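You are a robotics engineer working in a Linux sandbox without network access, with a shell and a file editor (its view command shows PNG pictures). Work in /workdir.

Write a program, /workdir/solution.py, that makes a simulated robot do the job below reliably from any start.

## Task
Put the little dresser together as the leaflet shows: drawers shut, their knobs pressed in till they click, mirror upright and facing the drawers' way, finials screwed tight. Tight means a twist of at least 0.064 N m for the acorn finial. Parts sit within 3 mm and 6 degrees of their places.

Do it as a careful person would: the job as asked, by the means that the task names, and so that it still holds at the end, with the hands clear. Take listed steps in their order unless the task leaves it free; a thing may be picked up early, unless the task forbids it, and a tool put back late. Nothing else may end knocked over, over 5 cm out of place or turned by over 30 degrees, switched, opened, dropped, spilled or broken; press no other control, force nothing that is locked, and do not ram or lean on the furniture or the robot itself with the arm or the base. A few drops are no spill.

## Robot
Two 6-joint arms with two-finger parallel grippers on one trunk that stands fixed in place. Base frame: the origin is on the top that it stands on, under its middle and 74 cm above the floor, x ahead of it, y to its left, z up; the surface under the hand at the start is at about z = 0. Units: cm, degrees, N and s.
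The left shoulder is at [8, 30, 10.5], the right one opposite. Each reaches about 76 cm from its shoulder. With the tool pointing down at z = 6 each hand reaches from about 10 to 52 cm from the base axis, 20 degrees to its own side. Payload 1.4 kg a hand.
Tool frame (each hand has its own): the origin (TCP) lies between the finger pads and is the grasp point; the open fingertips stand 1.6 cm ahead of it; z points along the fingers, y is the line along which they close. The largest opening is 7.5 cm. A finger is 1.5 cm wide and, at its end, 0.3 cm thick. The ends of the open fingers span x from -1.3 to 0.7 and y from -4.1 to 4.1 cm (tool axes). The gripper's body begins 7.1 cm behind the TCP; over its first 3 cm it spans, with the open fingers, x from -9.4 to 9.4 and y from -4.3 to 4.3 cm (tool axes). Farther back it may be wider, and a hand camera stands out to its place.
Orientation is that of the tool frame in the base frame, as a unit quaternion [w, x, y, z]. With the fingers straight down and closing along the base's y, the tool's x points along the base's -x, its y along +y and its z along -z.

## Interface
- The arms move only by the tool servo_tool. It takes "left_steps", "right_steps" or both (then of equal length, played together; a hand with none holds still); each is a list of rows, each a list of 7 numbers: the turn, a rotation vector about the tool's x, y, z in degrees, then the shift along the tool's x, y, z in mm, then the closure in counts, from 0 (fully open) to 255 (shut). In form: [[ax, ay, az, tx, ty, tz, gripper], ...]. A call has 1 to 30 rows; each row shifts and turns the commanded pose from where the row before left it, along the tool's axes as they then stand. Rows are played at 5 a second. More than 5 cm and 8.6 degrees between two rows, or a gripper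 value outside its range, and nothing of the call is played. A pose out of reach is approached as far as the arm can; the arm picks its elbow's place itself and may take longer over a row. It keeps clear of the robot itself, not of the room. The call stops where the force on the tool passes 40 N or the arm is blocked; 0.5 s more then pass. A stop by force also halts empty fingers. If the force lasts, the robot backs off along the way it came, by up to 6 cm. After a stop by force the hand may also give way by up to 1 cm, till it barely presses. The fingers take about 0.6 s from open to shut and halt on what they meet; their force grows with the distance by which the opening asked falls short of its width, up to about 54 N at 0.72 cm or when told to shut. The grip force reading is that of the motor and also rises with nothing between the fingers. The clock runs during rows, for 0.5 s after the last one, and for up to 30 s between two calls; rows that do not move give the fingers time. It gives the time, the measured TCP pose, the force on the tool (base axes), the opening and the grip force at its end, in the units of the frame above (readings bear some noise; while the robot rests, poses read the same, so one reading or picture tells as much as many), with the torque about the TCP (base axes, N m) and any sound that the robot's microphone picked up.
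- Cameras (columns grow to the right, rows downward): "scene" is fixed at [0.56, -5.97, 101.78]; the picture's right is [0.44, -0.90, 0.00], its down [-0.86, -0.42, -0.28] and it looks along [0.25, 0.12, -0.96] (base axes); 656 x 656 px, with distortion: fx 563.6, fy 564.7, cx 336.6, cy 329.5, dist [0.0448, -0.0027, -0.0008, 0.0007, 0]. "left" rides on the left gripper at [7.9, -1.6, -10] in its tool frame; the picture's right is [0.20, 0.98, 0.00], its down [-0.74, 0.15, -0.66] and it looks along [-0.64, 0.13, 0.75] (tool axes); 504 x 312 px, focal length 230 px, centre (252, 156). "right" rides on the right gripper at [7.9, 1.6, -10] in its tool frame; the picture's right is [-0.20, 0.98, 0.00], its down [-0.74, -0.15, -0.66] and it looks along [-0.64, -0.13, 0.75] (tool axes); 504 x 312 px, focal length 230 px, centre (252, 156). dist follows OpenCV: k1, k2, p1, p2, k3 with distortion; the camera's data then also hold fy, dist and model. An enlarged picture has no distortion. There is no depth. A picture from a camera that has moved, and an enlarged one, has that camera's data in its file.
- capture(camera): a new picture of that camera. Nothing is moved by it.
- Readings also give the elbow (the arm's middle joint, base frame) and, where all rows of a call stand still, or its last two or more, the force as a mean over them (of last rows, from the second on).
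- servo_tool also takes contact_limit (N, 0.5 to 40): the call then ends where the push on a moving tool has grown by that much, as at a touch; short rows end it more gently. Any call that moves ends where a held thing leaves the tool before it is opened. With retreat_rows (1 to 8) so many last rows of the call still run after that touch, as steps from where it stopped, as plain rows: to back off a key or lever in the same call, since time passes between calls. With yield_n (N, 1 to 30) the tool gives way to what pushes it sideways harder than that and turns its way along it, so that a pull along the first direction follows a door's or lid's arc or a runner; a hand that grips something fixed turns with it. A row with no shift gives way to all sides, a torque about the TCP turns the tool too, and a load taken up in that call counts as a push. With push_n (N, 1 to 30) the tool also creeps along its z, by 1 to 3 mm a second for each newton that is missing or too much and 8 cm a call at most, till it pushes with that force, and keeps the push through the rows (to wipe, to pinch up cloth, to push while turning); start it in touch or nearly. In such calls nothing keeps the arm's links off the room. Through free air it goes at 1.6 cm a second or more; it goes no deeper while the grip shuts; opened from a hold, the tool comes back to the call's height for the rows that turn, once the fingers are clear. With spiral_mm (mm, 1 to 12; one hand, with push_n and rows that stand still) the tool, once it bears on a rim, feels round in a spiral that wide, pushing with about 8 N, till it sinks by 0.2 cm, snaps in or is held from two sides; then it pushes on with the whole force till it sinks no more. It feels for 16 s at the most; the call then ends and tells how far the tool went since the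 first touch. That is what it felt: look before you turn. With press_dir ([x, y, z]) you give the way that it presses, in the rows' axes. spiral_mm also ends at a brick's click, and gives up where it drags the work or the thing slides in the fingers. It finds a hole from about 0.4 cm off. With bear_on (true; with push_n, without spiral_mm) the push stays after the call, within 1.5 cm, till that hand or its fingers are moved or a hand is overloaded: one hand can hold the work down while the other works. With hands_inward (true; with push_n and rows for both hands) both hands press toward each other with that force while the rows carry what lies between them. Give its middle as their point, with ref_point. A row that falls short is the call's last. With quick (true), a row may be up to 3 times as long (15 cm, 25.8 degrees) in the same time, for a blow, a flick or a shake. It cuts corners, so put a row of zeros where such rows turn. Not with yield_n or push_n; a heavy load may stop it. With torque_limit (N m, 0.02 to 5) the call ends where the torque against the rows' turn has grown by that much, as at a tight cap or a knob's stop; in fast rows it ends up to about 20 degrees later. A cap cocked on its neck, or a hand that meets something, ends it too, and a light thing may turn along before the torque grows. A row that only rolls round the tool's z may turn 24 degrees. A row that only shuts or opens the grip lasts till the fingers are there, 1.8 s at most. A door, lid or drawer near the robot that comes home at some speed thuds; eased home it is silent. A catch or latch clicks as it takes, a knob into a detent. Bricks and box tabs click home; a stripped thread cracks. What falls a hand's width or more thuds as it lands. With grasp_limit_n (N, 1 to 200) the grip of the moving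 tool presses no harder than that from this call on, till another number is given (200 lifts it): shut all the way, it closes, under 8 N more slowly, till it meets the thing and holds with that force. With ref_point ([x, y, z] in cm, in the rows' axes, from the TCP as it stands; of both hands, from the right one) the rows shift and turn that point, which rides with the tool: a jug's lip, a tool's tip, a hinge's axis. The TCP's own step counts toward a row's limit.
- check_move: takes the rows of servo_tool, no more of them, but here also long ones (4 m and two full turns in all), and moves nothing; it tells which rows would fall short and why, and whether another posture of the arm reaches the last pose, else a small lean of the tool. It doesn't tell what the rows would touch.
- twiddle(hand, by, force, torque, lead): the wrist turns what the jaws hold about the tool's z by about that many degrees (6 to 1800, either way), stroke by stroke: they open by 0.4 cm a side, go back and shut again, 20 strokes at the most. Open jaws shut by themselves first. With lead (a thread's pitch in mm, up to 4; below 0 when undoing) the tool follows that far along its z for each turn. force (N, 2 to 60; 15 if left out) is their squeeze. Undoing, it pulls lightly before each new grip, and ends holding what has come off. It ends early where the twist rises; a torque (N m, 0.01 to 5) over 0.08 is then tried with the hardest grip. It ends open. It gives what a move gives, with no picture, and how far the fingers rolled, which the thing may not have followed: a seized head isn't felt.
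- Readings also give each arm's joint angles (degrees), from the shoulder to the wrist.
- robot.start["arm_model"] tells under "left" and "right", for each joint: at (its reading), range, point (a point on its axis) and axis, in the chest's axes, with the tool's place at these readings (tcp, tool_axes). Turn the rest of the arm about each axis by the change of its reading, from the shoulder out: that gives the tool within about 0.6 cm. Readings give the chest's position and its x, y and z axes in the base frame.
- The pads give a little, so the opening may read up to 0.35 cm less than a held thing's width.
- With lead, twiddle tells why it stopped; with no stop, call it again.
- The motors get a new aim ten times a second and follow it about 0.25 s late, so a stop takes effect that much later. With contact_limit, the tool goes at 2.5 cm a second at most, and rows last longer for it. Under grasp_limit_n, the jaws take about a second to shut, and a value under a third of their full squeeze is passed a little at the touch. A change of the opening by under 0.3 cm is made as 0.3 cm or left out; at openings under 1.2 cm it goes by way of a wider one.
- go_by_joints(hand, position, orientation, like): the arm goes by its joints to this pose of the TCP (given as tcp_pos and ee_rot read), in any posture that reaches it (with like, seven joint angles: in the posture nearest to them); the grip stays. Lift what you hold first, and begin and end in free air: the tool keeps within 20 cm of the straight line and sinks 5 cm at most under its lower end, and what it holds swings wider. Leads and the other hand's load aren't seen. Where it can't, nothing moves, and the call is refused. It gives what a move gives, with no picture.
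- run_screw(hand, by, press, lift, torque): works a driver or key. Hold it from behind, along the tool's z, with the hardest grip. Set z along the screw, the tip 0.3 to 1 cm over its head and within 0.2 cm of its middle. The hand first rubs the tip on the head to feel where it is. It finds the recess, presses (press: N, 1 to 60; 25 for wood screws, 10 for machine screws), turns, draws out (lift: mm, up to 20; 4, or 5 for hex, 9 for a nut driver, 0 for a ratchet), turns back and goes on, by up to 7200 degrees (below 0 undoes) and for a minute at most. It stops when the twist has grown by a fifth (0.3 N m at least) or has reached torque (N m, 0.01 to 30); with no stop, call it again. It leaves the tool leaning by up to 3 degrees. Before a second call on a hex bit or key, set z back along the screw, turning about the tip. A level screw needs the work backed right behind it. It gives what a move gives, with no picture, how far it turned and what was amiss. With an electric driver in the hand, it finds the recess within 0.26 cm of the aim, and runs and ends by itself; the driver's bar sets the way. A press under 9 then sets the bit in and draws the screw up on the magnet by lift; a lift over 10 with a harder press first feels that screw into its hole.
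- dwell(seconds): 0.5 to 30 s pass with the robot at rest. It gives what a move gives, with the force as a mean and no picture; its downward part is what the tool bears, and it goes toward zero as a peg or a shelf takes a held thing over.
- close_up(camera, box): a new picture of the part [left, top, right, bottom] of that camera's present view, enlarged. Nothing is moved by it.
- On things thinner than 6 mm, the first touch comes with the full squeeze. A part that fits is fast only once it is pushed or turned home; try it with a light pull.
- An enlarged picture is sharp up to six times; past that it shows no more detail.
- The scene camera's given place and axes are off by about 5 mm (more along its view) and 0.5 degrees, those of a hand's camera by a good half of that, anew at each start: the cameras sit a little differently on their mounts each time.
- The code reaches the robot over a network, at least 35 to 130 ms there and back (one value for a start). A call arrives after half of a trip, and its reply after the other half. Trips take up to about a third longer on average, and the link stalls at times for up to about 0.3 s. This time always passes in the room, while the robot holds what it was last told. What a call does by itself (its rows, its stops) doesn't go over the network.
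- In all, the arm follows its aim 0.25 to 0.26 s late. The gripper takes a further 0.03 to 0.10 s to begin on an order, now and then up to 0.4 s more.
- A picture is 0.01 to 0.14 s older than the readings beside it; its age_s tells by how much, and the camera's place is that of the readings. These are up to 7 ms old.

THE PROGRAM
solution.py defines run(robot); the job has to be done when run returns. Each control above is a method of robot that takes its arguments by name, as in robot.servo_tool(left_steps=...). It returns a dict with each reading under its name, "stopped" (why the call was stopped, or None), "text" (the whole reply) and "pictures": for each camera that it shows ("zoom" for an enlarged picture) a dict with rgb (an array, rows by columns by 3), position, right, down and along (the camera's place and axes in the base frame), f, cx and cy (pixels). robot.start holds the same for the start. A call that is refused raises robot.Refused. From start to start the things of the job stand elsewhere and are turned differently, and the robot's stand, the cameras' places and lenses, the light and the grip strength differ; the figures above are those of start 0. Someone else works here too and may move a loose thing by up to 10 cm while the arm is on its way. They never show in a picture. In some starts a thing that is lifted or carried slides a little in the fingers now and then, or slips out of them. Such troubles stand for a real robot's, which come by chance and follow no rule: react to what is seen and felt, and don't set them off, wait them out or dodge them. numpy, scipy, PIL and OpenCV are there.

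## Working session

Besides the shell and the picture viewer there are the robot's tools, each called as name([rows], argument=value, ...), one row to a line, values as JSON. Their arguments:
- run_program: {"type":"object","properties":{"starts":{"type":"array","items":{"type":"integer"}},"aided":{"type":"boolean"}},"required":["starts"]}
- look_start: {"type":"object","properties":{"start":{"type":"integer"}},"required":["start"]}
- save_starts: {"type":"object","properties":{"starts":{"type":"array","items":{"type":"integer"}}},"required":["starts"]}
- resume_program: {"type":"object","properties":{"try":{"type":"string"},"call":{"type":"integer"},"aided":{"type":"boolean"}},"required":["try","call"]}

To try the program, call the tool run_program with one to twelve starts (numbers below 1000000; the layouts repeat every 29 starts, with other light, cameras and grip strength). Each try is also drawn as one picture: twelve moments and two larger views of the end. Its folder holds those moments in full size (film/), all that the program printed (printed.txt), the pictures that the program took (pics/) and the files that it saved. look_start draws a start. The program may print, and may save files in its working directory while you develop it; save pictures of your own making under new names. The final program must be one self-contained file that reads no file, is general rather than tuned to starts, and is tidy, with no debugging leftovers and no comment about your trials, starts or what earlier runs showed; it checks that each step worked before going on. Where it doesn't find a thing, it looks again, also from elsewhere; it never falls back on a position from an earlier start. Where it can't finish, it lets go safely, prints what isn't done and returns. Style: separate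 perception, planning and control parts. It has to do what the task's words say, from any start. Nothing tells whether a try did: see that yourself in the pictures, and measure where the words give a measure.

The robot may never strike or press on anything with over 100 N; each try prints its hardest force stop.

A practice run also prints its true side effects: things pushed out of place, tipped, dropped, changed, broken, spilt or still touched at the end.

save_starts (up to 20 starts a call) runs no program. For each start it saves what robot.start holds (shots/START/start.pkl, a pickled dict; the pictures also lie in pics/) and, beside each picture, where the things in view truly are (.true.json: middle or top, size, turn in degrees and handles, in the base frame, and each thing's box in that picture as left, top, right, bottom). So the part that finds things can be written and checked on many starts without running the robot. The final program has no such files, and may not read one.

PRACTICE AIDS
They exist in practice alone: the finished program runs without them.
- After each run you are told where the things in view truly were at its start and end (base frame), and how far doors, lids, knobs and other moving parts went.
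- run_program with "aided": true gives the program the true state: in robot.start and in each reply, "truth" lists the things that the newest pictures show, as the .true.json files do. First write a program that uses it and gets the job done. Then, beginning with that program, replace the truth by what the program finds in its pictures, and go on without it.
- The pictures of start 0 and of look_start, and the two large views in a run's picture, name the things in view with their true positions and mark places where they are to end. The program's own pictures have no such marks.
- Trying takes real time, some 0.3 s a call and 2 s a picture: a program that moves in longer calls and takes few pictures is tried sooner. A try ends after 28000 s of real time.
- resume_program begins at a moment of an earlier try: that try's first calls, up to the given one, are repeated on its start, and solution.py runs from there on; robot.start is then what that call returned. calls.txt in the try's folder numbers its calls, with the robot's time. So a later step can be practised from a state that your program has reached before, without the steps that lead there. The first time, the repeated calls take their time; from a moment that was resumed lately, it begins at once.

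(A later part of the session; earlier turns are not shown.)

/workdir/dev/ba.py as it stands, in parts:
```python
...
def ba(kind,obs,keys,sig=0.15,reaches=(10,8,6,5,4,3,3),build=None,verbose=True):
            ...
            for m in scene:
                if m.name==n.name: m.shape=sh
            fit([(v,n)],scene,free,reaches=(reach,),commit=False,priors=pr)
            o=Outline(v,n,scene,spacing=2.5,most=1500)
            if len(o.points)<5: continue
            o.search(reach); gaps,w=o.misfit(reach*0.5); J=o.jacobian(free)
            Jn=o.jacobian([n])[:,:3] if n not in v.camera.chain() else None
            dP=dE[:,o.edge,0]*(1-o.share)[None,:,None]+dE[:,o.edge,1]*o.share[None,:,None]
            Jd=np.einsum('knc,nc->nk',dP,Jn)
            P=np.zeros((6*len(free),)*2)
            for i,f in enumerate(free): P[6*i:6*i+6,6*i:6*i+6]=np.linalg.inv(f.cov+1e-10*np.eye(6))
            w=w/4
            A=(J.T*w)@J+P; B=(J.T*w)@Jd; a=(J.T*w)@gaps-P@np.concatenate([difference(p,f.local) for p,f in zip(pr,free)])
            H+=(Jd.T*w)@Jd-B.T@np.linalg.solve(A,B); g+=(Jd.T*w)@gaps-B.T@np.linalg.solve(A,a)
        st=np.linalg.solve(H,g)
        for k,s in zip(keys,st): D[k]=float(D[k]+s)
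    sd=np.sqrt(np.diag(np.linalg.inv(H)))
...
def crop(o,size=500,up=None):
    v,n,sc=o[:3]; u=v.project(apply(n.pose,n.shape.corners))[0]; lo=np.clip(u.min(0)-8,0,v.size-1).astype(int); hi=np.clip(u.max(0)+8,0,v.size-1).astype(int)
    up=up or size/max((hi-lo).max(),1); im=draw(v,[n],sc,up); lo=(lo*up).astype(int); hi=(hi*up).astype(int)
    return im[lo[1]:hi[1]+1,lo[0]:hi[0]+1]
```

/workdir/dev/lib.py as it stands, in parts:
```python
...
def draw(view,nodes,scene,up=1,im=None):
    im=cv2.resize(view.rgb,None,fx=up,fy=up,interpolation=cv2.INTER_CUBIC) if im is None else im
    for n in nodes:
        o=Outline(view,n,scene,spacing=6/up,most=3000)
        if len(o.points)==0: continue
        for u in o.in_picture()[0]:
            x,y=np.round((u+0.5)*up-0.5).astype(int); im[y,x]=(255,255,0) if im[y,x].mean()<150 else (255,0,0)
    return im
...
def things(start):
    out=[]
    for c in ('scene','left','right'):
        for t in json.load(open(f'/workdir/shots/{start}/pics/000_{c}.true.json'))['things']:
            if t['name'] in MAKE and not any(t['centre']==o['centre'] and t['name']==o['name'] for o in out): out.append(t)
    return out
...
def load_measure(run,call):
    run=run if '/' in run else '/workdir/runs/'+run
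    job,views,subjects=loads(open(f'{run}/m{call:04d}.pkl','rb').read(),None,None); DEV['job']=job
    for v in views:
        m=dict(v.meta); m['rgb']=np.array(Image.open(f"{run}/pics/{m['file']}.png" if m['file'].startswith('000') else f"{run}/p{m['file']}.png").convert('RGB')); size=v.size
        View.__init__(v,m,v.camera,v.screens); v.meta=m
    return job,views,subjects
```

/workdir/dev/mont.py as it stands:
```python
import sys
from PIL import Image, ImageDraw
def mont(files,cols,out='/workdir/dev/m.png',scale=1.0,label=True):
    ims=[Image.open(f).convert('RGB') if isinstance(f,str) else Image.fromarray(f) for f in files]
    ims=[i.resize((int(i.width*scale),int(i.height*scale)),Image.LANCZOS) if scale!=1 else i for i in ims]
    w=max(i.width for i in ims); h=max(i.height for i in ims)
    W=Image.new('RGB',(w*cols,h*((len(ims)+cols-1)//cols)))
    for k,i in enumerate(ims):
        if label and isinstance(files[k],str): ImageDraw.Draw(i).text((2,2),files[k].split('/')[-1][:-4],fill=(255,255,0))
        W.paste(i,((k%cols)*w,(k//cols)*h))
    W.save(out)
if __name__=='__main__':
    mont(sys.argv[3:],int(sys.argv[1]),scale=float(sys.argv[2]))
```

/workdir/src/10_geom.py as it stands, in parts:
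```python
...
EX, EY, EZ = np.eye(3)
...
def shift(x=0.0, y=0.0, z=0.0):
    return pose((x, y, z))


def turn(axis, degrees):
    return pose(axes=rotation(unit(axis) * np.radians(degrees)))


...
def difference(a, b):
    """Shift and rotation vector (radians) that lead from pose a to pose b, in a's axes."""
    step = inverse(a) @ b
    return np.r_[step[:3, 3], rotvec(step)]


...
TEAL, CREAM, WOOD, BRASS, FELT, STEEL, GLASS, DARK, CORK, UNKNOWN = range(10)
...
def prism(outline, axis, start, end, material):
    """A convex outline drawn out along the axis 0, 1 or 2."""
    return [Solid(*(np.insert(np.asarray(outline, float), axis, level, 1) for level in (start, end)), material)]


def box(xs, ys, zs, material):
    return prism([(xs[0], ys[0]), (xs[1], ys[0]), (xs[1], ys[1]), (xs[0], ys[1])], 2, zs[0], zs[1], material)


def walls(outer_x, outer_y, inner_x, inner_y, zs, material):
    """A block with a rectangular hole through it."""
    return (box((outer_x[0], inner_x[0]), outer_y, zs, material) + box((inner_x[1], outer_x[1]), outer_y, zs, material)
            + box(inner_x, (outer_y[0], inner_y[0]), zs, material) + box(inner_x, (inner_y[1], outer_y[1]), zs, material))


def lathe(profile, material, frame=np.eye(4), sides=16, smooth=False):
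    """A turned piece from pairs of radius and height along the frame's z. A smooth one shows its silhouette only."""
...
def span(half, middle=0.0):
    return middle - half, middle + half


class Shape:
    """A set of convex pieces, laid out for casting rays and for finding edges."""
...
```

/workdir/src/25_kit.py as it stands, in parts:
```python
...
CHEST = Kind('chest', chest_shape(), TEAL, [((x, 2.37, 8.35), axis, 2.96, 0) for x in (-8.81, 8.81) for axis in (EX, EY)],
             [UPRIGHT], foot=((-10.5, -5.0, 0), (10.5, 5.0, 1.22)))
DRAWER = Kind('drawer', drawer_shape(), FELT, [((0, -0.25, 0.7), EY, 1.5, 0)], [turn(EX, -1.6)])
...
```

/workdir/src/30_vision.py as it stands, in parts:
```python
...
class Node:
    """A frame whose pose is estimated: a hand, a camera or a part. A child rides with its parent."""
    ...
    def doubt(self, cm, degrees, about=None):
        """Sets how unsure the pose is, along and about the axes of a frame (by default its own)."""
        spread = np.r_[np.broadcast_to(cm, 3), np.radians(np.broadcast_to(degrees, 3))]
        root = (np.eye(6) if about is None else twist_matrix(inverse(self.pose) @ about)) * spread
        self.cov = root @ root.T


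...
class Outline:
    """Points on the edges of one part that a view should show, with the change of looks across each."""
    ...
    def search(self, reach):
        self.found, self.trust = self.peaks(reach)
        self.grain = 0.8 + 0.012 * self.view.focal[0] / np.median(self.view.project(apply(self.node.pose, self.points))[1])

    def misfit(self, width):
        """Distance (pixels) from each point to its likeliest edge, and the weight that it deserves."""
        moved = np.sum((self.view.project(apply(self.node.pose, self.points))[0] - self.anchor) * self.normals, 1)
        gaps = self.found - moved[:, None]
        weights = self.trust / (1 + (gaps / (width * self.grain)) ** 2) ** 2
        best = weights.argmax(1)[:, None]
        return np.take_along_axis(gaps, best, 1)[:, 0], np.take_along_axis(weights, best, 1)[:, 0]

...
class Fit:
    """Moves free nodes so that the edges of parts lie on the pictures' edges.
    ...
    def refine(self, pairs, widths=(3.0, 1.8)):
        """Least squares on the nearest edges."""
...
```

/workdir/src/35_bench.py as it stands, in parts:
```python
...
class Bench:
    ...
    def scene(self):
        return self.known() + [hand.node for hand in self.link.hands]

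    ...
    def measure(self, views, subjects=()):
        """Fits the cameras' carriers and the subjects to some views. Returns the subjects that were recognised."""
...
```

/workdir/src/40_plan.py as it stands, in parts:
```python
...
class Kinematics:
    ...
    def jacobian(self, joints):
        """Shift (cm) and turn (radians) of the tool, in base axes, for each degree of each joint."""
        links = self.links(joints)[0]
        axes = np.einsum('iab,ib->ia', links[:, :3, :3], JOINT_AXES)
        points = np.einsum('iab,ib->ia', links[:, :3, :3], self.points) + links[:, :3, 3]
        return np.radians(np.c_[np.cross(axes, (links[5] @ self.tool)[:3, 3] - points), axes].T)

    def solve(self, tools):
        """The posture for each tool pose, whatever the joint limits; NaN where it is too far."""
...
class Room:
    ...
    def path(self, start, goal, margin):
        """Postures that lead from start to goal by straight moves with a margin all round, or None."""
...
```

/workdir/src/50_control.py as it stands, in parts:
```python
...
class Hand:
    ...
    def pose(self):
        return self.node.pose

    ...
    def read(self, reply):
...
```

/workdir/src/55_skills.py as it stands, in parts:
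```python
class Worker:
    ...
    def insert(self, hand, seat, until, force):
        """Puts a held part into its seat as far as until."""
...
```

View /workdir/dev/m.png

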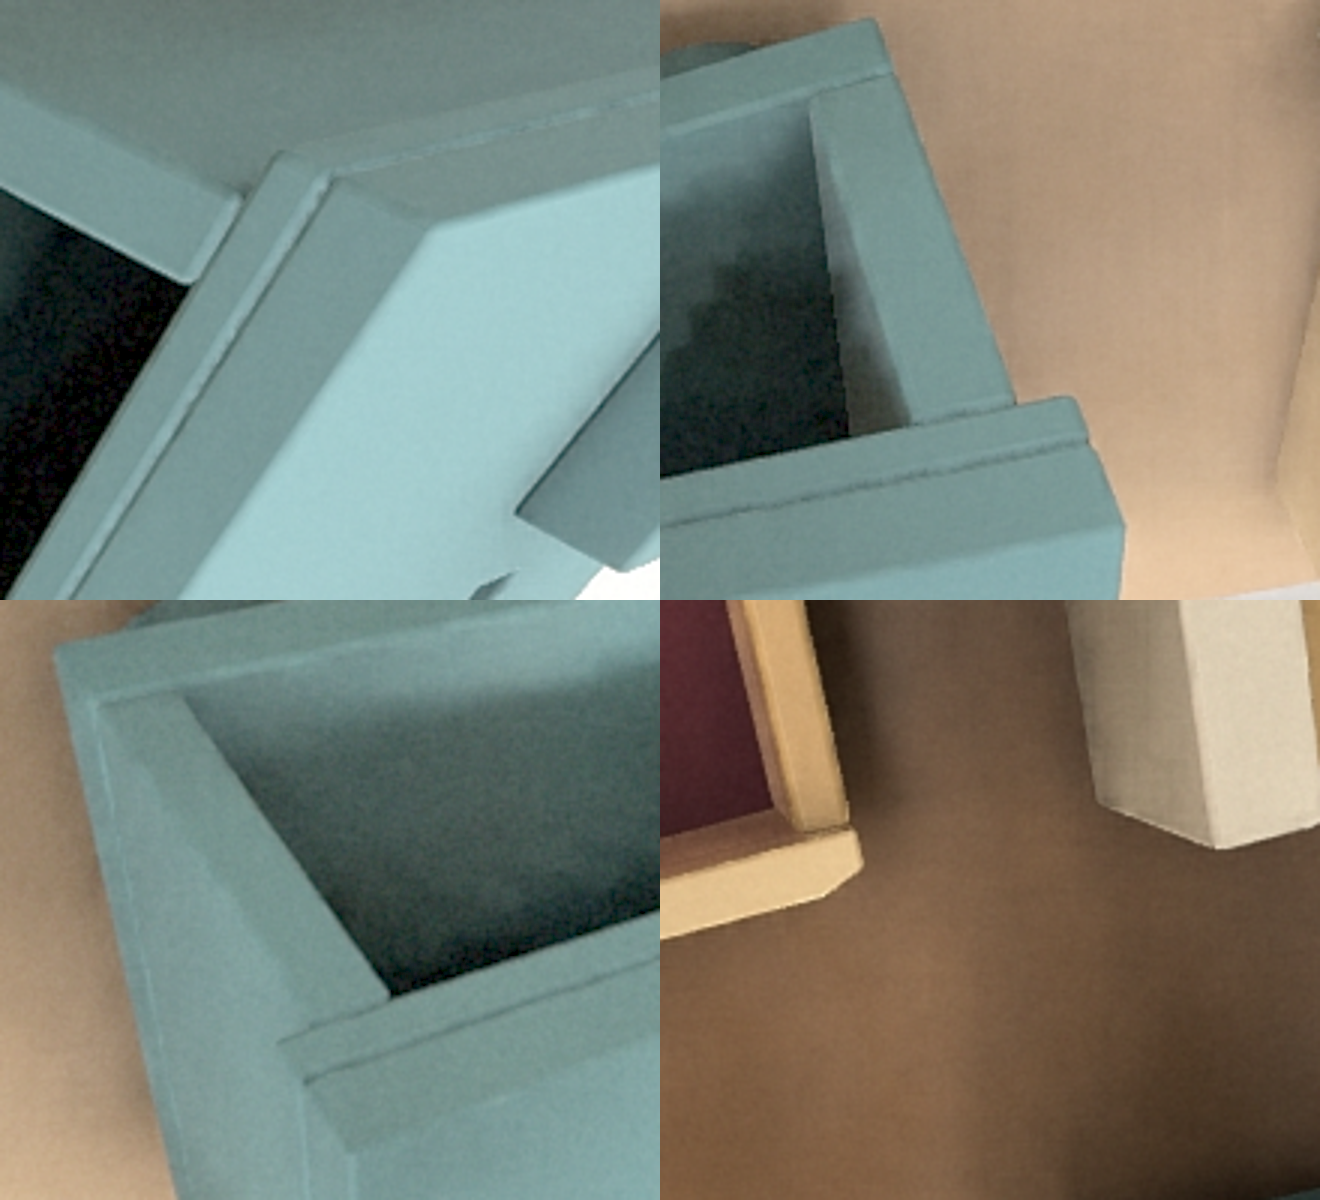

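```bash
cd /workdir/dev; python3 - <<'E'
from lib import *
seen=set()
for st in (0,1,2,5):
  for t in things(st):
    k=(t['name'],tuple(t.get('size',())))
    if k not in seen: seen.add(k); print(st,{a:b for a,b in t.items() if a!='box'})
E
grep -n "measure\|check\|press" ../runs/013_start0/log.txt | cut -c1-170 | head -60
```

```text
0 {'name': 'little teal chest', 'centre': [26.8, 3.8, 4.9], 'size': [22.8, 11.3, 8.6], 'yaw': -90.0, 'tilt': 0, 'foot_top_z': [0.6, 9.2]}
0 {'name': 'little drawer', 'centre': [21.5, 24.2, 2.8], 'size': [10.4, 4.6, 10.6], 'yaw': -90.0, 'tilt': 88, 'foot_top_z': [0.3, 5.2]}
0 {'name': 'scalloped rail', 'centre': [26.4, -19.7, 2.4], 'size': [12.0, 0.8, 3.5], 'yaw': -90.0, 'tilt': 0, 'foot_top_z': [0.6, 4.1]}
0 {'name': 'mirror post', 'centre': [19.3, -14.3, 8.4], 'size': [2.6, 1.6, 15.5], 'yaw': -90.0, 'tilt': 0, 'foot_top_z': [0.6, 16.1]}
0 {'name': 'arched mirror', 'centre': [34.4, -19.7, 7.8], 'size': [15.8, 1.2, 14.4], 'yaw': -90.0, 'tilt': 0, 'foot_top_z': [0.6, 15.0]}
0 {'name': 'brass drawer knob', 'centre': [20.7, 35.3, 2.4], 'size': [2.0, 2.0, 3.2], 'yaw': -90.0, 'tilt': 90, 'foot_top_z': [1.4, 3.4]}
0 {'name': 'acorn finial', 'centre': [16.5, -26.1, 1.8], 'size': [2.4, 2.4, 3.4], 'yaw': 158.0, 'tilt': 90, 'foot_top_z': [0.4, 3.2]}
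0 {'name': 'dresser project board', 'centre': [28.7, 3.8, 1.4], 'size': [72.0, 30.0, 2.8], 'yaw': -90.0, 'tilt': 0, 'foot_top_z': [0.0, 2.8]}
2:[0 0s]   measure 1 drawer ev 0.00/0 mv 0.00/0.0 ABSENT drawer ev 0.88/210 mv 0.09/0.1 rail ev 0.00/0 mv 0.00/0.0 ABSENT post ev 0.00/0 mv 0.00/0.0 ABSENT post ev 0.00/0
3:[0 0s]   measure 1 drawer ev 0.00/0 mv 0.00/0.0 ABSENT drawer ev 0.00/0 mv 0.00/0.0 ABSENT rail ev 0.00/0 mv 0.00/0.0 ABSENT post ev 0.00/0 mv 0.00/0.0 ABSENT post ev 0
8:[3 15s]   measure 1 chest ev 0.58/195 mv 0.16/0.1 hands 0.21/0.7 0.00/0.0 cpu 0.1
10:[5 17s]   measure 1 chest ev 0.50/258 mv 0.03/0.2 hands 0.13/0.4 0.00/0.0 cpu 0.1
16:[12 26s]   measure 1 chest ev 0.52/194 mv 0.21/0.2 hands 0.26/0.3 0.00/0.0 cpu 0.1
20:[15 36s]   measure 1 chest ev 0.73/251 mv 0.39/0.2 hands 0.45/0.7 0.00/0.0 cpu 0.1
21:[16 36s]   measure 1 chest ev 0.64/320 mv 0.07/0.1 hands 0.07/0.2 0.00/0.0 cpu 0.1
23:[18 40s]   measure 1 chest ev 0.77/178 mv 0.46/0.0 hands 0.36/0.6 0.00/0.0 cpu 0.1
24:[19 40s]   measure 1 chest ev 0.76/316 mv 0.01/0.1 hands 0.05/0.2 0.00/0.0 cpu 0.1
25:[20 40s]   measure 1 chest ev 0.78/173 mv 0.04/0.1 hands 0.03/0.1 0.00/0.0 cpu 0.1
26:[21 40s]   measure 1 chest ev 0.75/287 mv 0.02/0.1 hands 0.01/0.0 0.00/0.0 cpu 0.1
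28:[23 45s]   measure 1 chest ev 0.72/281 mv 0.14/0.1 hands 0.25/0.6 0.00/0.0 cpu 0.1
29:[24 45s]   measure 1 chest ev 0.67/296 mv 0.04/0.2 hands 0.05/0.1 0.00/0.0 cpu 0.1
31:[26 48s]   measure 1 chest ev 0.72/257 mv 0.15/0.2 hands 0.07/0.3 0.00/0.0 cpu 0.1
32:[27 48s]   measure 1 chest ev 0.61/200 mv 0.09/0.2 hands 0.07/0.1 0.00/0.0 cpu 0.1
34:[29 52s]   measure 1 chest ev 0.76/204 mv 0.31/0.3 hands 0.44/0.5 0.00/0.0 cpu 0.1
35:[30 52s]   measure 1 chest ev 0.46/285 mv 0.02/0.1 hands 0.06/0.2 0.00/0.0 cpu 0.1
37:[32 55s]   measure 1 drawer ev 0.77/299 mv 0.19/0.3 hands 0.41/0.7 0.00/0.0 cpu 0.1
38:[33 55s]   measure 1 drawer ev 0.74/320 mv 0.10/0.2 hands 0.15/0.2 0.00/0.0 cpu 0.1
40:[35 60s]   measure 1 drawer ev 0.85/316 mv 0.25/0.5 hands 0.39/0.8 0.00/0.0 cpu 0.1
41:[36 60s]   measure 1 drawer ev 0.85/320 mv 0.09/0.1 hands 0.06/0.1 0.00/0.0 cpu 0.1
43:[38 64s]   measure 1 knob ev 0.78/100 mv 0.01/0.2 hands 0.30/0.7 0.00/0.0 cpu 0.1
44:[39 64s]   measure 1 knob ev 0.81/320 mv 0.01/0.0 hands 0.09/0.1 0.00/0.0 cpu 0.1
46:[41 68s]   measure 1 knob ev 0.79/84 mv 0.10/0.1 hands 0.22/0.5 0.00/0.0 cpu 0.1
47:[42 68s]   measure 1 knob ev 0.85/320 mv 0.05/0.1 hands 0.04/0.1 0.00/0.0 cpu 0.1
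50:[45 77s]   measure 1 chest ev 0.72/318 mv 0.13/0.5 hands 0.00/0.0 0.19/1.4 cpu 0.1
51:[46 77s]   measure 1 chest ev 0.62/320 mv 0.04/0.0 hands 0.00/0.0 0.05/0.1 cpu 0.1
53:[48 80s]   measure 1 chest ev 0.78/287 mv 0.07/0.0 hands 0.00/0.0 0.38/0.7 cpu 0.1
54:[49 80s]   measure 1 chest ev 0.72/320 mv 0.01/0.0 hands 0.00/0.0 0.05/0.1 cpu 0.1
56:[51 84s]   measure 1 chest ev 0.67/287 mv 0.09/0.3 hands 0.00/0.0 0.21/0.2 cpu 0.1
57:[52 84s]   measure 1 chest ev 0.58/300 mv 0.01/0.1 hands 0.00/0.0 0.05/0.1 cpu 0.1
59:[54 86s]   measure 1 chest ev 0.69/272 mv 0.07/0.2 hands 0.00/0.0 0.10/0.2 cpu 0.1
60:[55 86s]   measure 1 chest ev 0.57/268 mv 0.05/0.2 hands 0.00/0.0 0.06/0.1 cpu 0.1
66:[59 97s]   measure 1 drawer ev 0.77/320 mv 0.25/0.2 hands 0.28/0.5 0.00/0.0 cpu 0.1
68:[61 99s]   measure 1 drawer ev 0.76/320 mv 0.06/0.4 hands 0.19/0.2 0.00/0.0 cpu 0.1
74:[70 114s]   measure 4 drawer ev 0.70/1104 mv 0.42/0.7 chest ev 0.62/797 mv 0.11/0.1 hands 0.38/1.1 0.26/0.6 cpu 0.6
75:[70 114s]  check drawer in -2.00 aside [ 0.4   0.   -0.33] turn [-0.4 -0.5  0.2]
79:[75 119s]   measure 2 drawer ev 0.71/585 mv 0.20/0.5 chest ev 0.67/428 mv 0.04/0.1 hands 0.21/0.3 0.04/0.2 cpu 0.3
80:[75 119s]  check drawer in -0.45 aside [0.15 0.   0.06] turn [-0.  -0.4 -0.1]
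83:[79 122s]   measure 2 drawer ev 0.71/537 mv 0.06/0.4 chest ev 0.71/426 mv 0.01/0.0 hands 0.04/0.1 0.03/0.0 cpu 0.2
84:[79 122s]  check drawer in -0.34 aside [ 0.05  0.   -0.04] turn [-0.4 -0.   0.1]
86:[81 128s]   press left [ 1.2 -0.  -0. ] (0.15, 14, 0) moved [ 0.42  0.01 -0.03] turned [-0.1 -0.7 -0. ]
87:[84 129s]   measure 2 drawer ev 0.79/488 mv 0.13/0.2 chest ev 0.64/412 mv 0.02/0.0 hands 0.13/0.3 0.06/0.1 cpu 0.2
88:[84 129s]  check drawer in 0.66 aside [-0.03  0.    0.08] turn [ 0.8 -0.1  0.1]
92:[90 137s]   measure 2 drawer ev 0.81/228 mv 0.10/0.4 chest ev 0.62/475 mv 0.03/0.1 hands 0.13/0.3 0.03/0.0 cpu 0.3
97:[97 159s]   measure 2 drawer ev 0.76/120 mv 0.13/0.3 chest ev 0.56/429 mv 0.02/0.1 hands 0.54/0.4 0.02/0.1 cpu 0.3
102:[101 170s]   measure 1 drawer ev 0.76/320 mv 0.02/0.3 hands 0.09/0.3 0.00/0.0 cpu 0.1
104:[103 172s]   measure 1 drawer ev 0.80/320 mv 0.02/0.1 hands 0.10/0.1 0.00/0.0 cpu 0.1
```

```bash
cd /workdir/dev; cat > ba2.py <<'E'
from lib import *
def chest_m(D):
    g=D.get
    ys=(g('ty0'),g('ty1'))
    p=walls(span(g('tx')),ys,span(g('slx')),span(g('sly'),g('cy')),(g('slz'),g('tz')),TEAL)
    p+=box(span(g('tx')),ys,(g('z1'),g('slz')),TEAL)
    by=(g('fy'),g('by'))
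    p+=box(span(g('bx')),by,(g('zb'),g('z0')),TEAL)
    for xs in ((-g('bx'),-g('ox')),span(g('ix')),(g('ox'),g('bx'))): p+=box(xs,by,(g('z0'),g('z1')),TEAL)
    p+=box(span(g('bx')),(4.8,g('by')),(g('z0'),g('z1')),TEAL)
    for x in (-g('sx'),g('sx')): p+=walls(span(g('so'),x),span(g('so'),g('scy')),span(g('si'),x),span(g('si'),g('scy')),(g('tz'),g('sz')),TEAL)
    return Shape(p)
CH=dict(tx=11.4,ty0=-5.65,ty1=5.65,slx=6.05,sly=0.45,cy=2.37,scy=2.37,slz=6.76,tz=7.51,z1=6.25,fy=-5.5,by=5.46,bx=11.0,zb=1.22,z0=1.9,ox=10.25,ix=0.37,sx=8.81,so=1.48,si=0.62,sz=8.6)
def drawer_m(D):
    g=D.get
    p=box(span(g('px')),(-g('pt'),0),(g('pz0'),g('pz1')),CREAM)
    for s in (-1,1):
        o=np.array([(g('ix'),0),(g('ox'),0),(g('ox'),g('cy')),(g('cx'),g('L')),(g('ix'),g('L'))])*(s,1)
        p+=prism(o,2,g('z0'),g('z1'),WOOD)
    for ys in ((0,g('fw')),(g('b0'),g('b1'))): p+=box(span(g('ix')),ys,(g('z0'),g('bz')),WOOD)
    p+=box(span(g('ix')),(g('fw'),g('b0')),(g('z0'),g('fz')),FELT)
    return Shape(p+lathe([(g('hr'),0),(g('hr'),4e-3)],DARK,shift(0,-g('pt'),g('hz'))@turn(EX,90),12))
DR=dict(px=5.2,pt=1.0,pz0=-2.24,pz1=2.3,ix=4.34,ox=4.85,cy=9.25,cx=4.65,L=9.6,z0=-1.99,z1=1.89,fw=0.5,b0=9.0,b1=9.48,bz=1.88,fz=-1.48,hr=0.3,hz=0.13)
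def gather(kind,runs):
    obs=[]
    for run,calls in runs:
        for c in calls or [int(os.path.basename(f)[1:5]) for f in sorted(glob.glob(f'/workdir/runs/{run}/m*.pkl'))]:
            if c==0: continue
            job,views,subs=load_measure(run,c); B=job.bench; B.measure(views,subs)
            for n in subs:
                if n.kind is kind:
                    for v in views:
                        cam=Node('c',v.camera.pose); import copy; v2=copy.copy(v); v2.camera=cam
                        sc=[Node(m.name,m.pose,m.shape) for m in B.scene()]; n2=sc[B.scene().index(n)]
                        cam.doubt(0.15,0.6,pose(v.camera.pose[:3,3]+v.camera.pose[:3,2]*17)); cam.cov+=np.diag([1e-4]*3+[1e-6]*3)
                        if len(Outline(v2,n2,sc).points)>60: obs.append((v2,n2,sc,cam,cam.local.copy(),run))
    return obs
def ba(build,D,obs,fixed=(),sig=0.12,widths=(3,2,1.5,1,0.8,0.8),ties=()):
    keys=[k for k in D if k not in fixed]; d0=np.array([D[k] for k in keys])
    for width in widths:
        sh=build(D); dE=[]
        for k in keys:
            D[k]+=1e-3; dE.append((build(D).edges[:,:2]-sh.edges[:,:2])/1e-3); D[k]-=1e-3
        dE=np.array(dE); H=np.eye(len(keys))/sig**2; g=-(np.array([D[k] for k in keys])-d0)/sig**2; ev=[]
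        for coef,val in ties:
            a=np.array([coef.get(k,0) for k in keys]); H+=np.outer(a,a)*1e6; g+=a*1e6*(val-sum(c*D[k] for k,c in coef.items()))
        for v,n,sc,cam,prior,_ in obs:
            n.shape=sh; now=cam.local.copy(); cam.local=prior.copy(); f=Fit([cam],sc); cam.local=now; f.refine([(v,n)],(max(width,1.0),))
            o=Outline(v,n,sc,spacing=2.5,most=1500)
            if len(o.points)<5: continue
            o.search(10); gaps,w=o.misfit(width); J=o.jacobian([cam]); Jn=o.jacobian([n])[:,:3]; ev.append(o.misfit(1.0)[1].mean())
            dP=dE[:,o.edge,0]*(1-o.share)[None,:,None]+dE[:,o.edge,1]*o.share[None,:,None]
            Jd=np.einsum('knc,nc->nk',dP,Jn); w=w/(2*o.grain)**2
            A=(J.T*w)@J+f.held; Bm=(J.T*w)@Jd; a=(J.T*w)@gaps-f.held@difference(prior,cam.local)
            H+=(Jd.T*w)@Jd-Bm.T@np.linalg.solve(A,Bm); g+=(Jd.T*w)@gaps-Bm.T@np.linalg.solve(A,a)
        st=np.linalg.solve(H,g)
        for k,s in zip(keys,st): D[k]=float(D[k]+s)
        print('ev %.3f'%np.mean(ev),end=' ')
    sd=np.sqrt(np.diag(np.linalg.inv(H))); print()
    print(' '.join(f'{k}={D[k]:.3f}({s*1000:.0f})' for k,s in zip(keys,sd)))
def show(obs,idx,up=1.5,cols=2):
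    mont([draw(obs[i][0],[obs[i][1]],obs[i][2],up) for i in idx],cols)
E
cat > t13.py <<'E'
from ba2 import *
obs=gather(CHEST,[('013_start0',None),('014_start0',[70,84])]); print(len(obs),[o[0].meta['file'] for o in obs])
ba(chest_m,CH,obs,fixed=('tx','sz'),ties=[({'ty0':1,'ty1':1},0)],widths=(4,3,2,2,1.5,1,0.8,0.8))
idx=[i for i,o in enumerate(obs) if o[0].meta['file'][:3] in ('016','019','024','046','049','052')]
show(obs,idx,1.45)
E
time python3 t13.py
```

```text
43 ['003_left', '005_zoom', '012_left', '015_left', '016_zoom', '018_left', '019_zoom', '020_left', '021_zoom', '023_left', '024_zoom', '026_left', '027_zoom', '029_left', '030_zoom', '045_right', '046_zoom', '048_right', '049_zoom', '051_right', '052_zoom', '054_right', '055_zoom', '067_left', '068_right', '069_zoom', '070_zoom', '074_zoom', '075_zoom', '078_zoom', '079_zoom', '083_zoom', '084_zoom', '089_left', '090_right', '096_left', '097_right', '067_left', '068_right', '069_zoom', '070_zoom', '083_zoom', '084_zoom']Traceback (most recent call last):
  File "/workdir/dev/t13.py", line 3, in <module>
    ba(chest_m,CH,obs,fixed=('tx','sz'),ties=[({'ty0':1,'ty1':1},0)],widths=(4,3,2,2,1.5,1,0.8,0.8))
    ~~^^^^^^^^^^^^^^^^^^^^^^^^^^^^^^^^^^^^^^^^^^^^^^^^^^^^^^^^^^^^^^^^^^^^^^^^^^^^^^^^^^^^^^^^^^^^^^
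  File "/workdir/dev/ba2.py", line 48, in ba
    n.shape=sh; now=cam.local.copy(); cam.local=prior.copy(); f=Fit([cam],sc); cam.local=now; f.refine([(v,n)],(max(width,1.0),))
                                                                                              ~~~~~~~~^^^^^^^^^^^^^^^^^^^^^^^^^^^
  File "/workdir/src/30_vision.py", line 297, in refine
    outline.search(10)
    ~~~~~~~~~~~~~~^^^^
  File "/workdir/src/30_vision.py", line 206, in search
    self.found, self.trust = self.peaks(reach)
                             ~~~~~~~~~~^^^^^^^
  File "/workdir/src/30_vision.py", line 198, in peaks
    strength = self.strengths(reach + 1)
  File "/workdir/src/30_vision.py", line 186, in strengths
    profile = sum(self.view.sample(line + k * along) for k in (-1.5, 0, 1.5)) / 3
              ~~~^^^^^^^^^^^^^^^^^^^^^^^^^^^^^^^^^^^^^^^^^^^^^^^^^^^^^^^^^^^^
  File "/workdir/src/30_vision.py", line 186, in <genexpr>
    profile = sum(self.view.sample(line + k * along) for k in (-1.5, 0, 1.5)) / 3
                  ~~~~~~~~~~~~~~~~^^^^^^^^^^^^^^^^^^
  File "/workdir/src/30_vision.py", line 85, in sample
    return cv2.remap(self.looks, pixels[..., 0], pixels[..., 1], cv2.INTER_LINEAR, borderMode=cv2.BORDER_REPLICATE)
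                     ^^^^^^^^^^
AttributeError: 'View' object has no attribute 'looks'

real	0m7.867s
user	0m13.466s
sys	0m0.143s
```

View /workdir/dev/m.png

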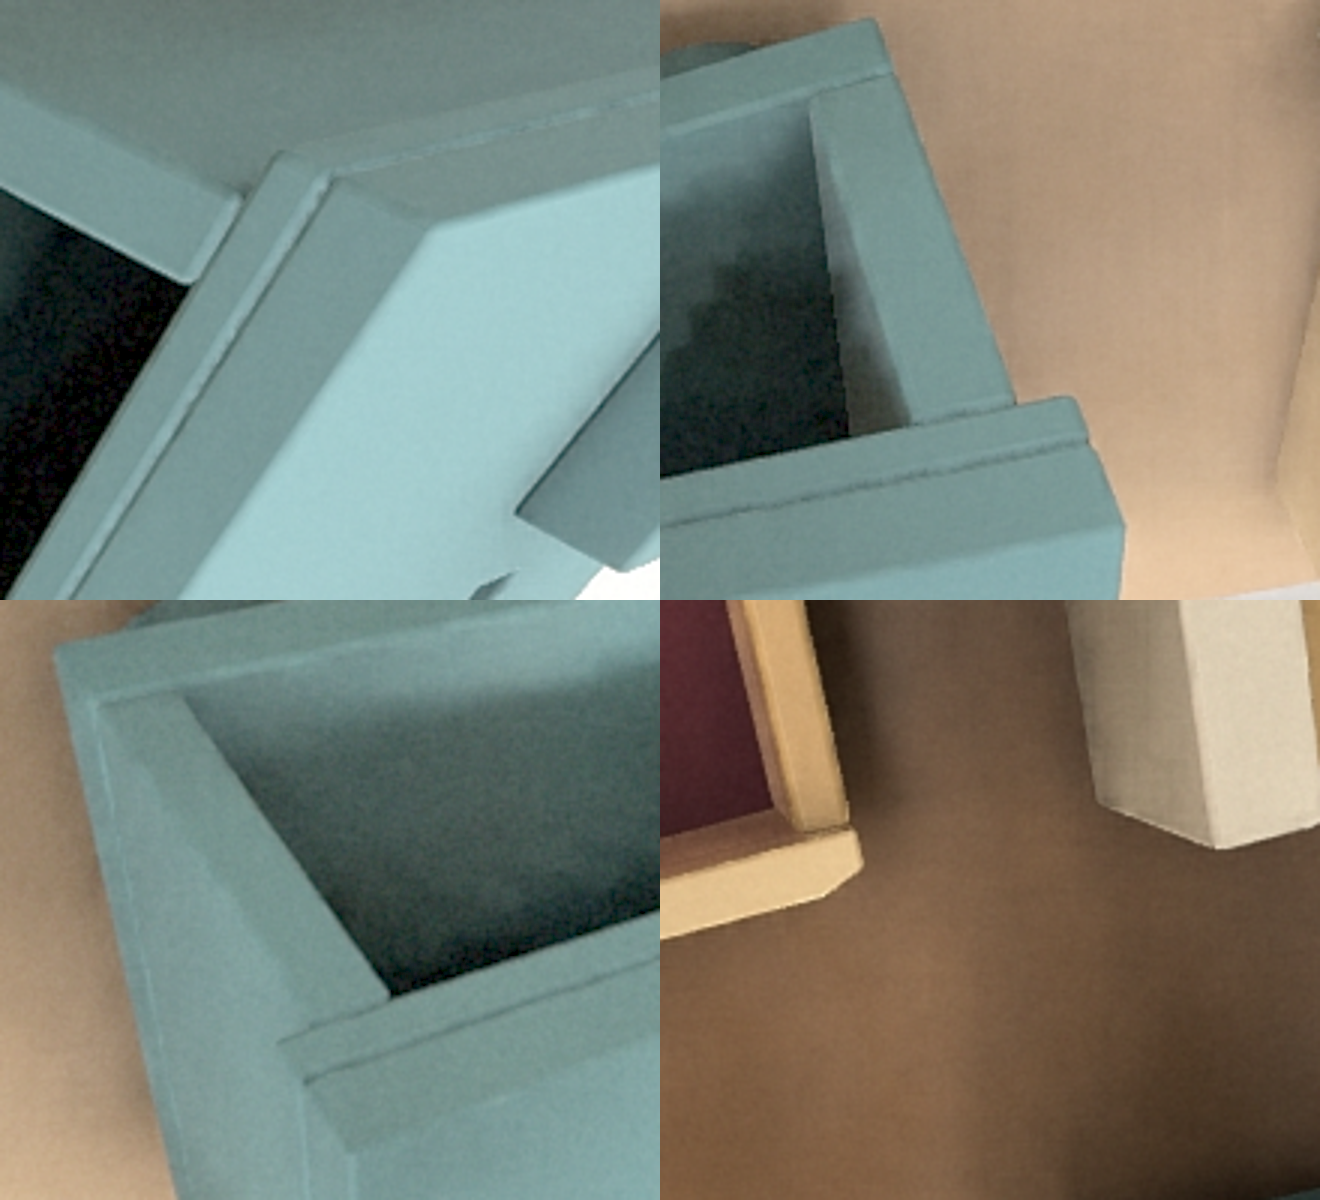

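```bash
cd /workdir/dev; sed -i 's/import copy; v2=copy.copy(v); /v2=View.__new__(View); v2.__dict__.update(v.__dict__); /' ba2.py; time python3 t13.py | tail -2
```

```text
ev 0.529 ev 0.644 ev 0.655 ev 0.662 ev 0.677 ev 0.682 ev 0.683 ev 0.684 
ty0=-5.637(6) ty1=5.637(6) slx=6.069(10) sly=0.448(2) cy=2.091(5) scy=2.123(7) slz=6.649(17) tz=7.445(7) z1=6.118(8) fy=-5.599(13) by=5.302(21) bx=10.992(7) zb=1.255(13) z0=1.970(12) ox=10.221(8) ix=0.381(4) sx=8.808(5) so=1.476(3) si=0.626(4)
real	0m22.521s
user	0m37.478s
sys	0m0.228s
```

View /workdir/dev/m.png

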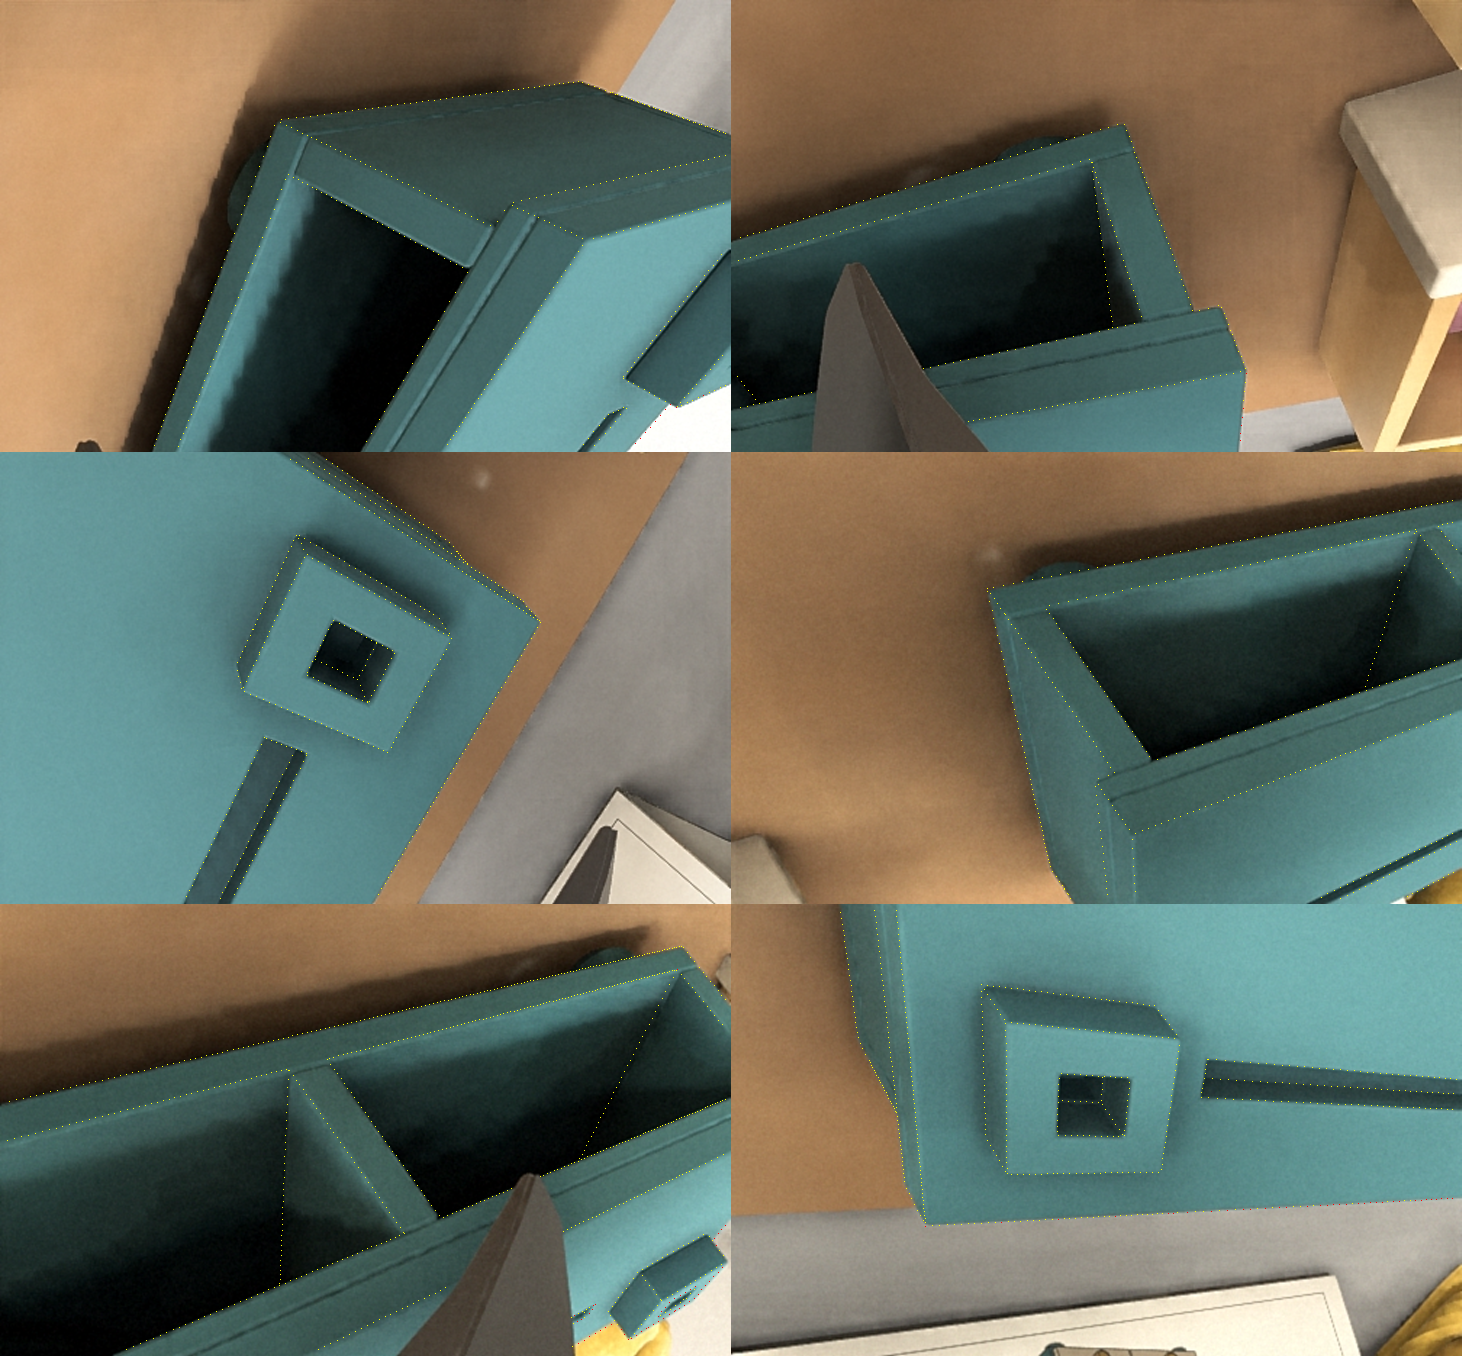

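```bash
cd /workdir/dev; python3 - <<'E'
s=open('ba2.py').read()
s=s.replace("""p=walls(span(g('tx')),ys,span(g('slx')),span(g('sly'),g('cy')),(g('slz'),g('tz')),TEAL)
""","""row=span(g('sly'),g('cy')); hole=span(g('si'),g('scy')); zs=(g('slz'),g('tz')); a,b=span(g('si'),g('sx'))
    p=walls(span(a),ys,span(g('slx')),row,zs,TEAL)
    for s in (-1,1): p+=walls(sorted((s*(a-0.3),s*g('tx'))),ys,sorted((s*a,s*b)),hole,zs,TEAL)
""")
s=s.replace("CH=dict(tx=11.4,ty0=-5.65,ty1=5.65,slx=6.05,sly=0.45,cy=2.37,scy=2.37,slz=6.76,tz=7.51,z1=6.25,fy=-5.5,by=5.46,bx=11.0,zb=1.22,z0=1.9,ox=10.25,ix=0.37,sx=8.81,so=1.48,si=0.62,sz=8.6)","CH=dict(tx=11.39,ty0=-5.64,ty1=5.64,slx=6.05,sly=0.45,cy=2.12,scy=2.12,slz=6.6,tz=7.4,z1=6.1,fy=-5.64,by=5.3,bx=11.0,zb=1.22,z0=1.9,ox=10.22,ix=0.38,sx=8.8,so=1.48,si=0.62,sz=8.59)")
open('ba2.py','w').write(s)
E
cat > t13.py <<'E'
from ba2 import *
CHEST.shape=chest_m(CH)
obs=gather(CHEST,[('013_start0',None),('014_start0',[70,84])])
ba(chest_m,CH,obs,fixed=('tx','sz'),ties=[({'ty0':1,'ty1':1},0),({'ty0':1,'fy':-1},0),({'cy':1,'scy':-1},0)],widths=(2,1.5,1,0.8,0.8,0.6))
obs=gather(DRAWER,[('013_start0',None),('014_start0',[59,61,70,75,80,84]),('012_start7',None)]); print(len(obs))
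ba(drawer_m,DR,obs,fixed=('px',),ties=[({'pz0':1,'pz1':1},0)],widths=(3,2,1.5,1,0.8,0.8,0.6))
idx=[i for i,o in enumerate(obs) if o[0].meta['file'][:3] in ('033','036','074','075','061') and o[5].startswith('013') ]
show(obs,idx+[len(obs)-1],1.45)
E
time python3 t13.py
```

```text
ev 0.651 ev 0.698 ev 0.700 ev 0.706 ev 0.711 ev 0.711 
ty0=-5.632(6) ty1=5.632(6) slx=6.055(9) sly=0.449(2) cy=2.073(5) scy=2.073(5) slz=6.613(15) tz=7.406(7) z1=6.071(8) fy=-5.632(6) by=5.305(21) bx=10.988(7) zb=1.210(12) z0=1.930(11) ox=10.214(8) ix=0.386(5) sx=8.801(5) so=1.478(3) si=0.627(4)
72
ev 0.543 ev 0.573 ev 0.601 ev 0.620 ev 0.623 ev 0.625 ev 0.632 
pt=0.992(3) pz0=-2.336(13) pz1=2.336(13) ix=4.333(3) ox=4.833(4) cy=9.306(15) cx=4.664(14) L=9.656(12) z0=-1.965(16) z1=1.934(14) fw=0.596(4) b0=9.131(9) b1=9.721(11) bz=1.588(15) fz=-1.464(15) hr=0.325(14) hz=0.119(24)
real	0m56.557s
user	1m27.220s
sys	0m0.415s
```

View /workdir/dev/m.png

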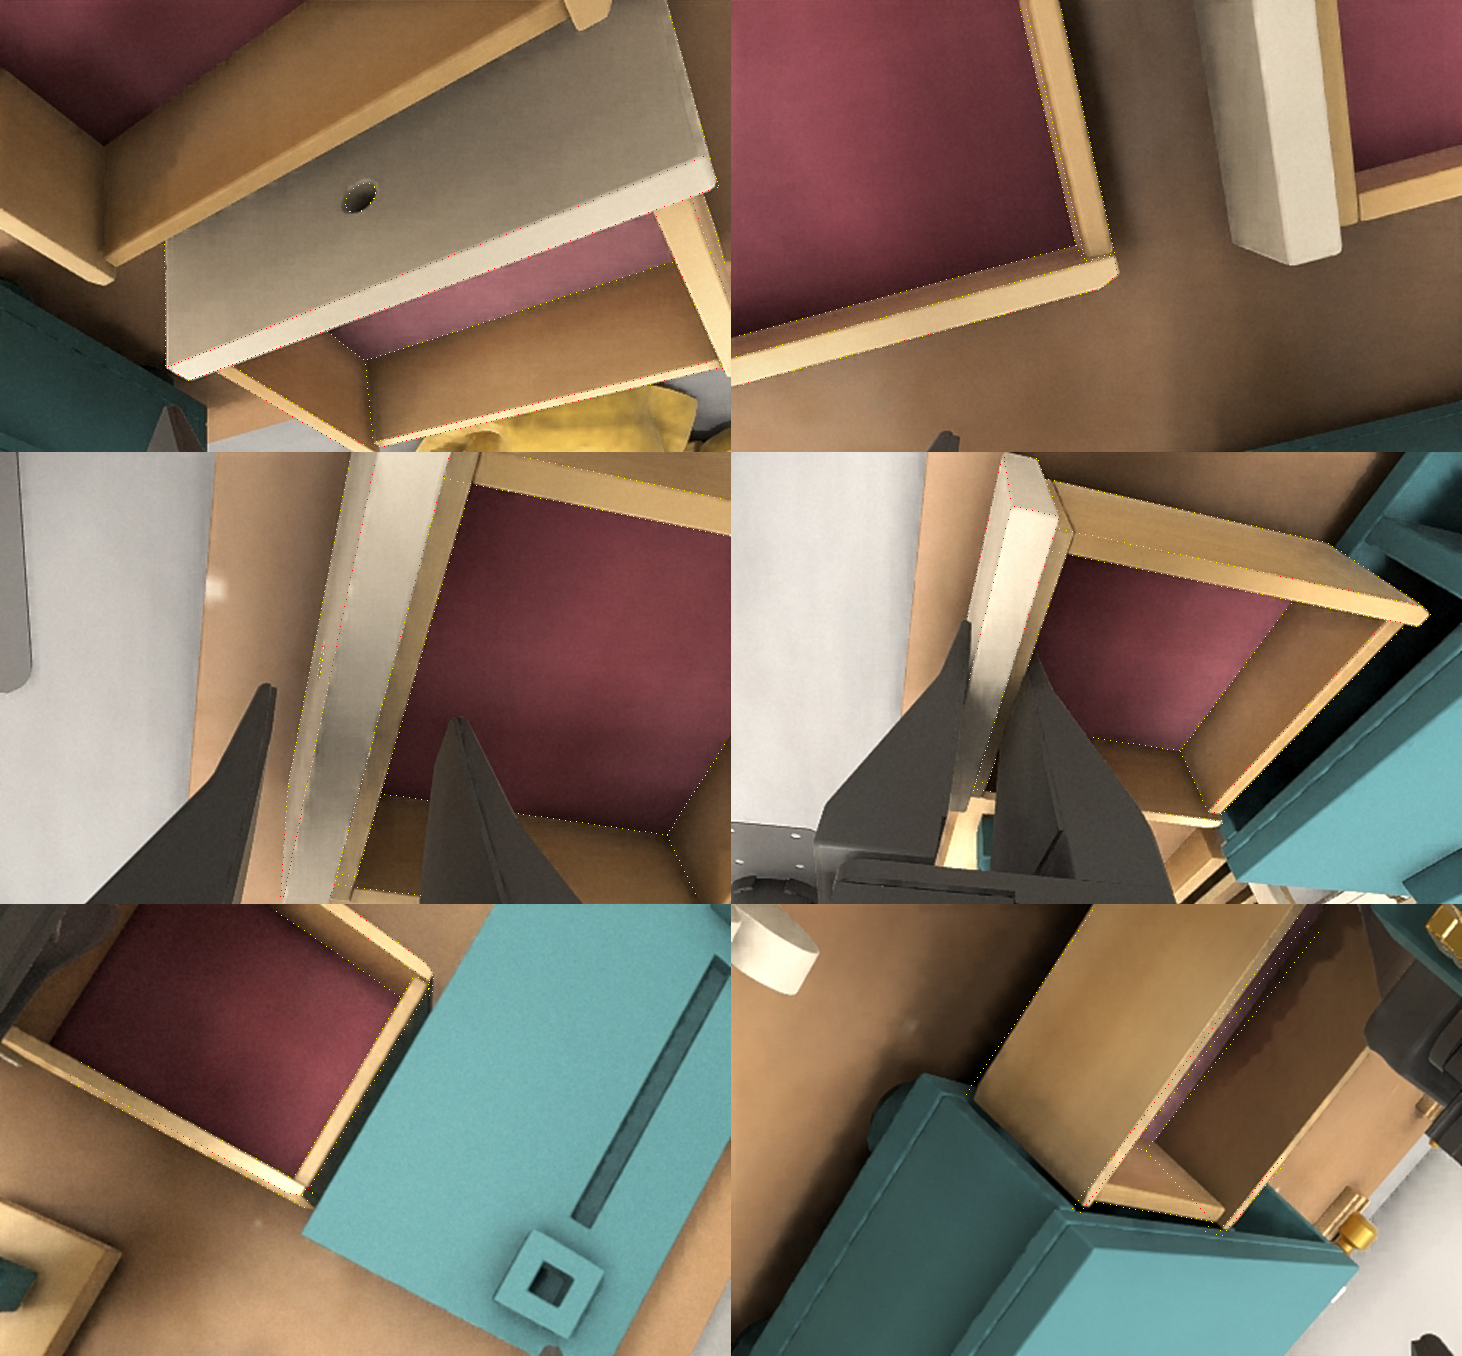

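```bash
cd /workdir/runs/; ls 012_start7/p*zoom.png | tail -4; python3 - <<'E'
import sys,glob; sys.path.insert(0,'/workdir/dev')
from mont import mont
from PIL import Image
import numpy as np
def c(f,b,s=4,g=1.3):
    a=np.array(Image.open(f).convert('RGB').crop(b).resize(((b[2]-b[0])*s,(b[3]-b[1])*s),Image.BICUBIC)).astype(float)/255
    return (a**(1/g)*255).astype(np.uint8)
l=sorted(glob.glob('012_start7/p*zoom.png'))[-1]
mont([c('013_start0/p033_zoom.png',(20,120,140,230)),c('013_start0/p074_zoom.png',(380,40,500,150)),c(l,(130,80,250,190)),c(l,(230,140,350,250)),c('013_start0/p074_zoom.png',(160,0,280,110)),c('013_start0/p075_zoom.png',(230,10,350,120))],3)
E
```

```text
012_start7/p127_zoom.png
012_start7/p128_zoom.png
012_start7/p130_zoom.png
012_start7/p131_zoom.png
```

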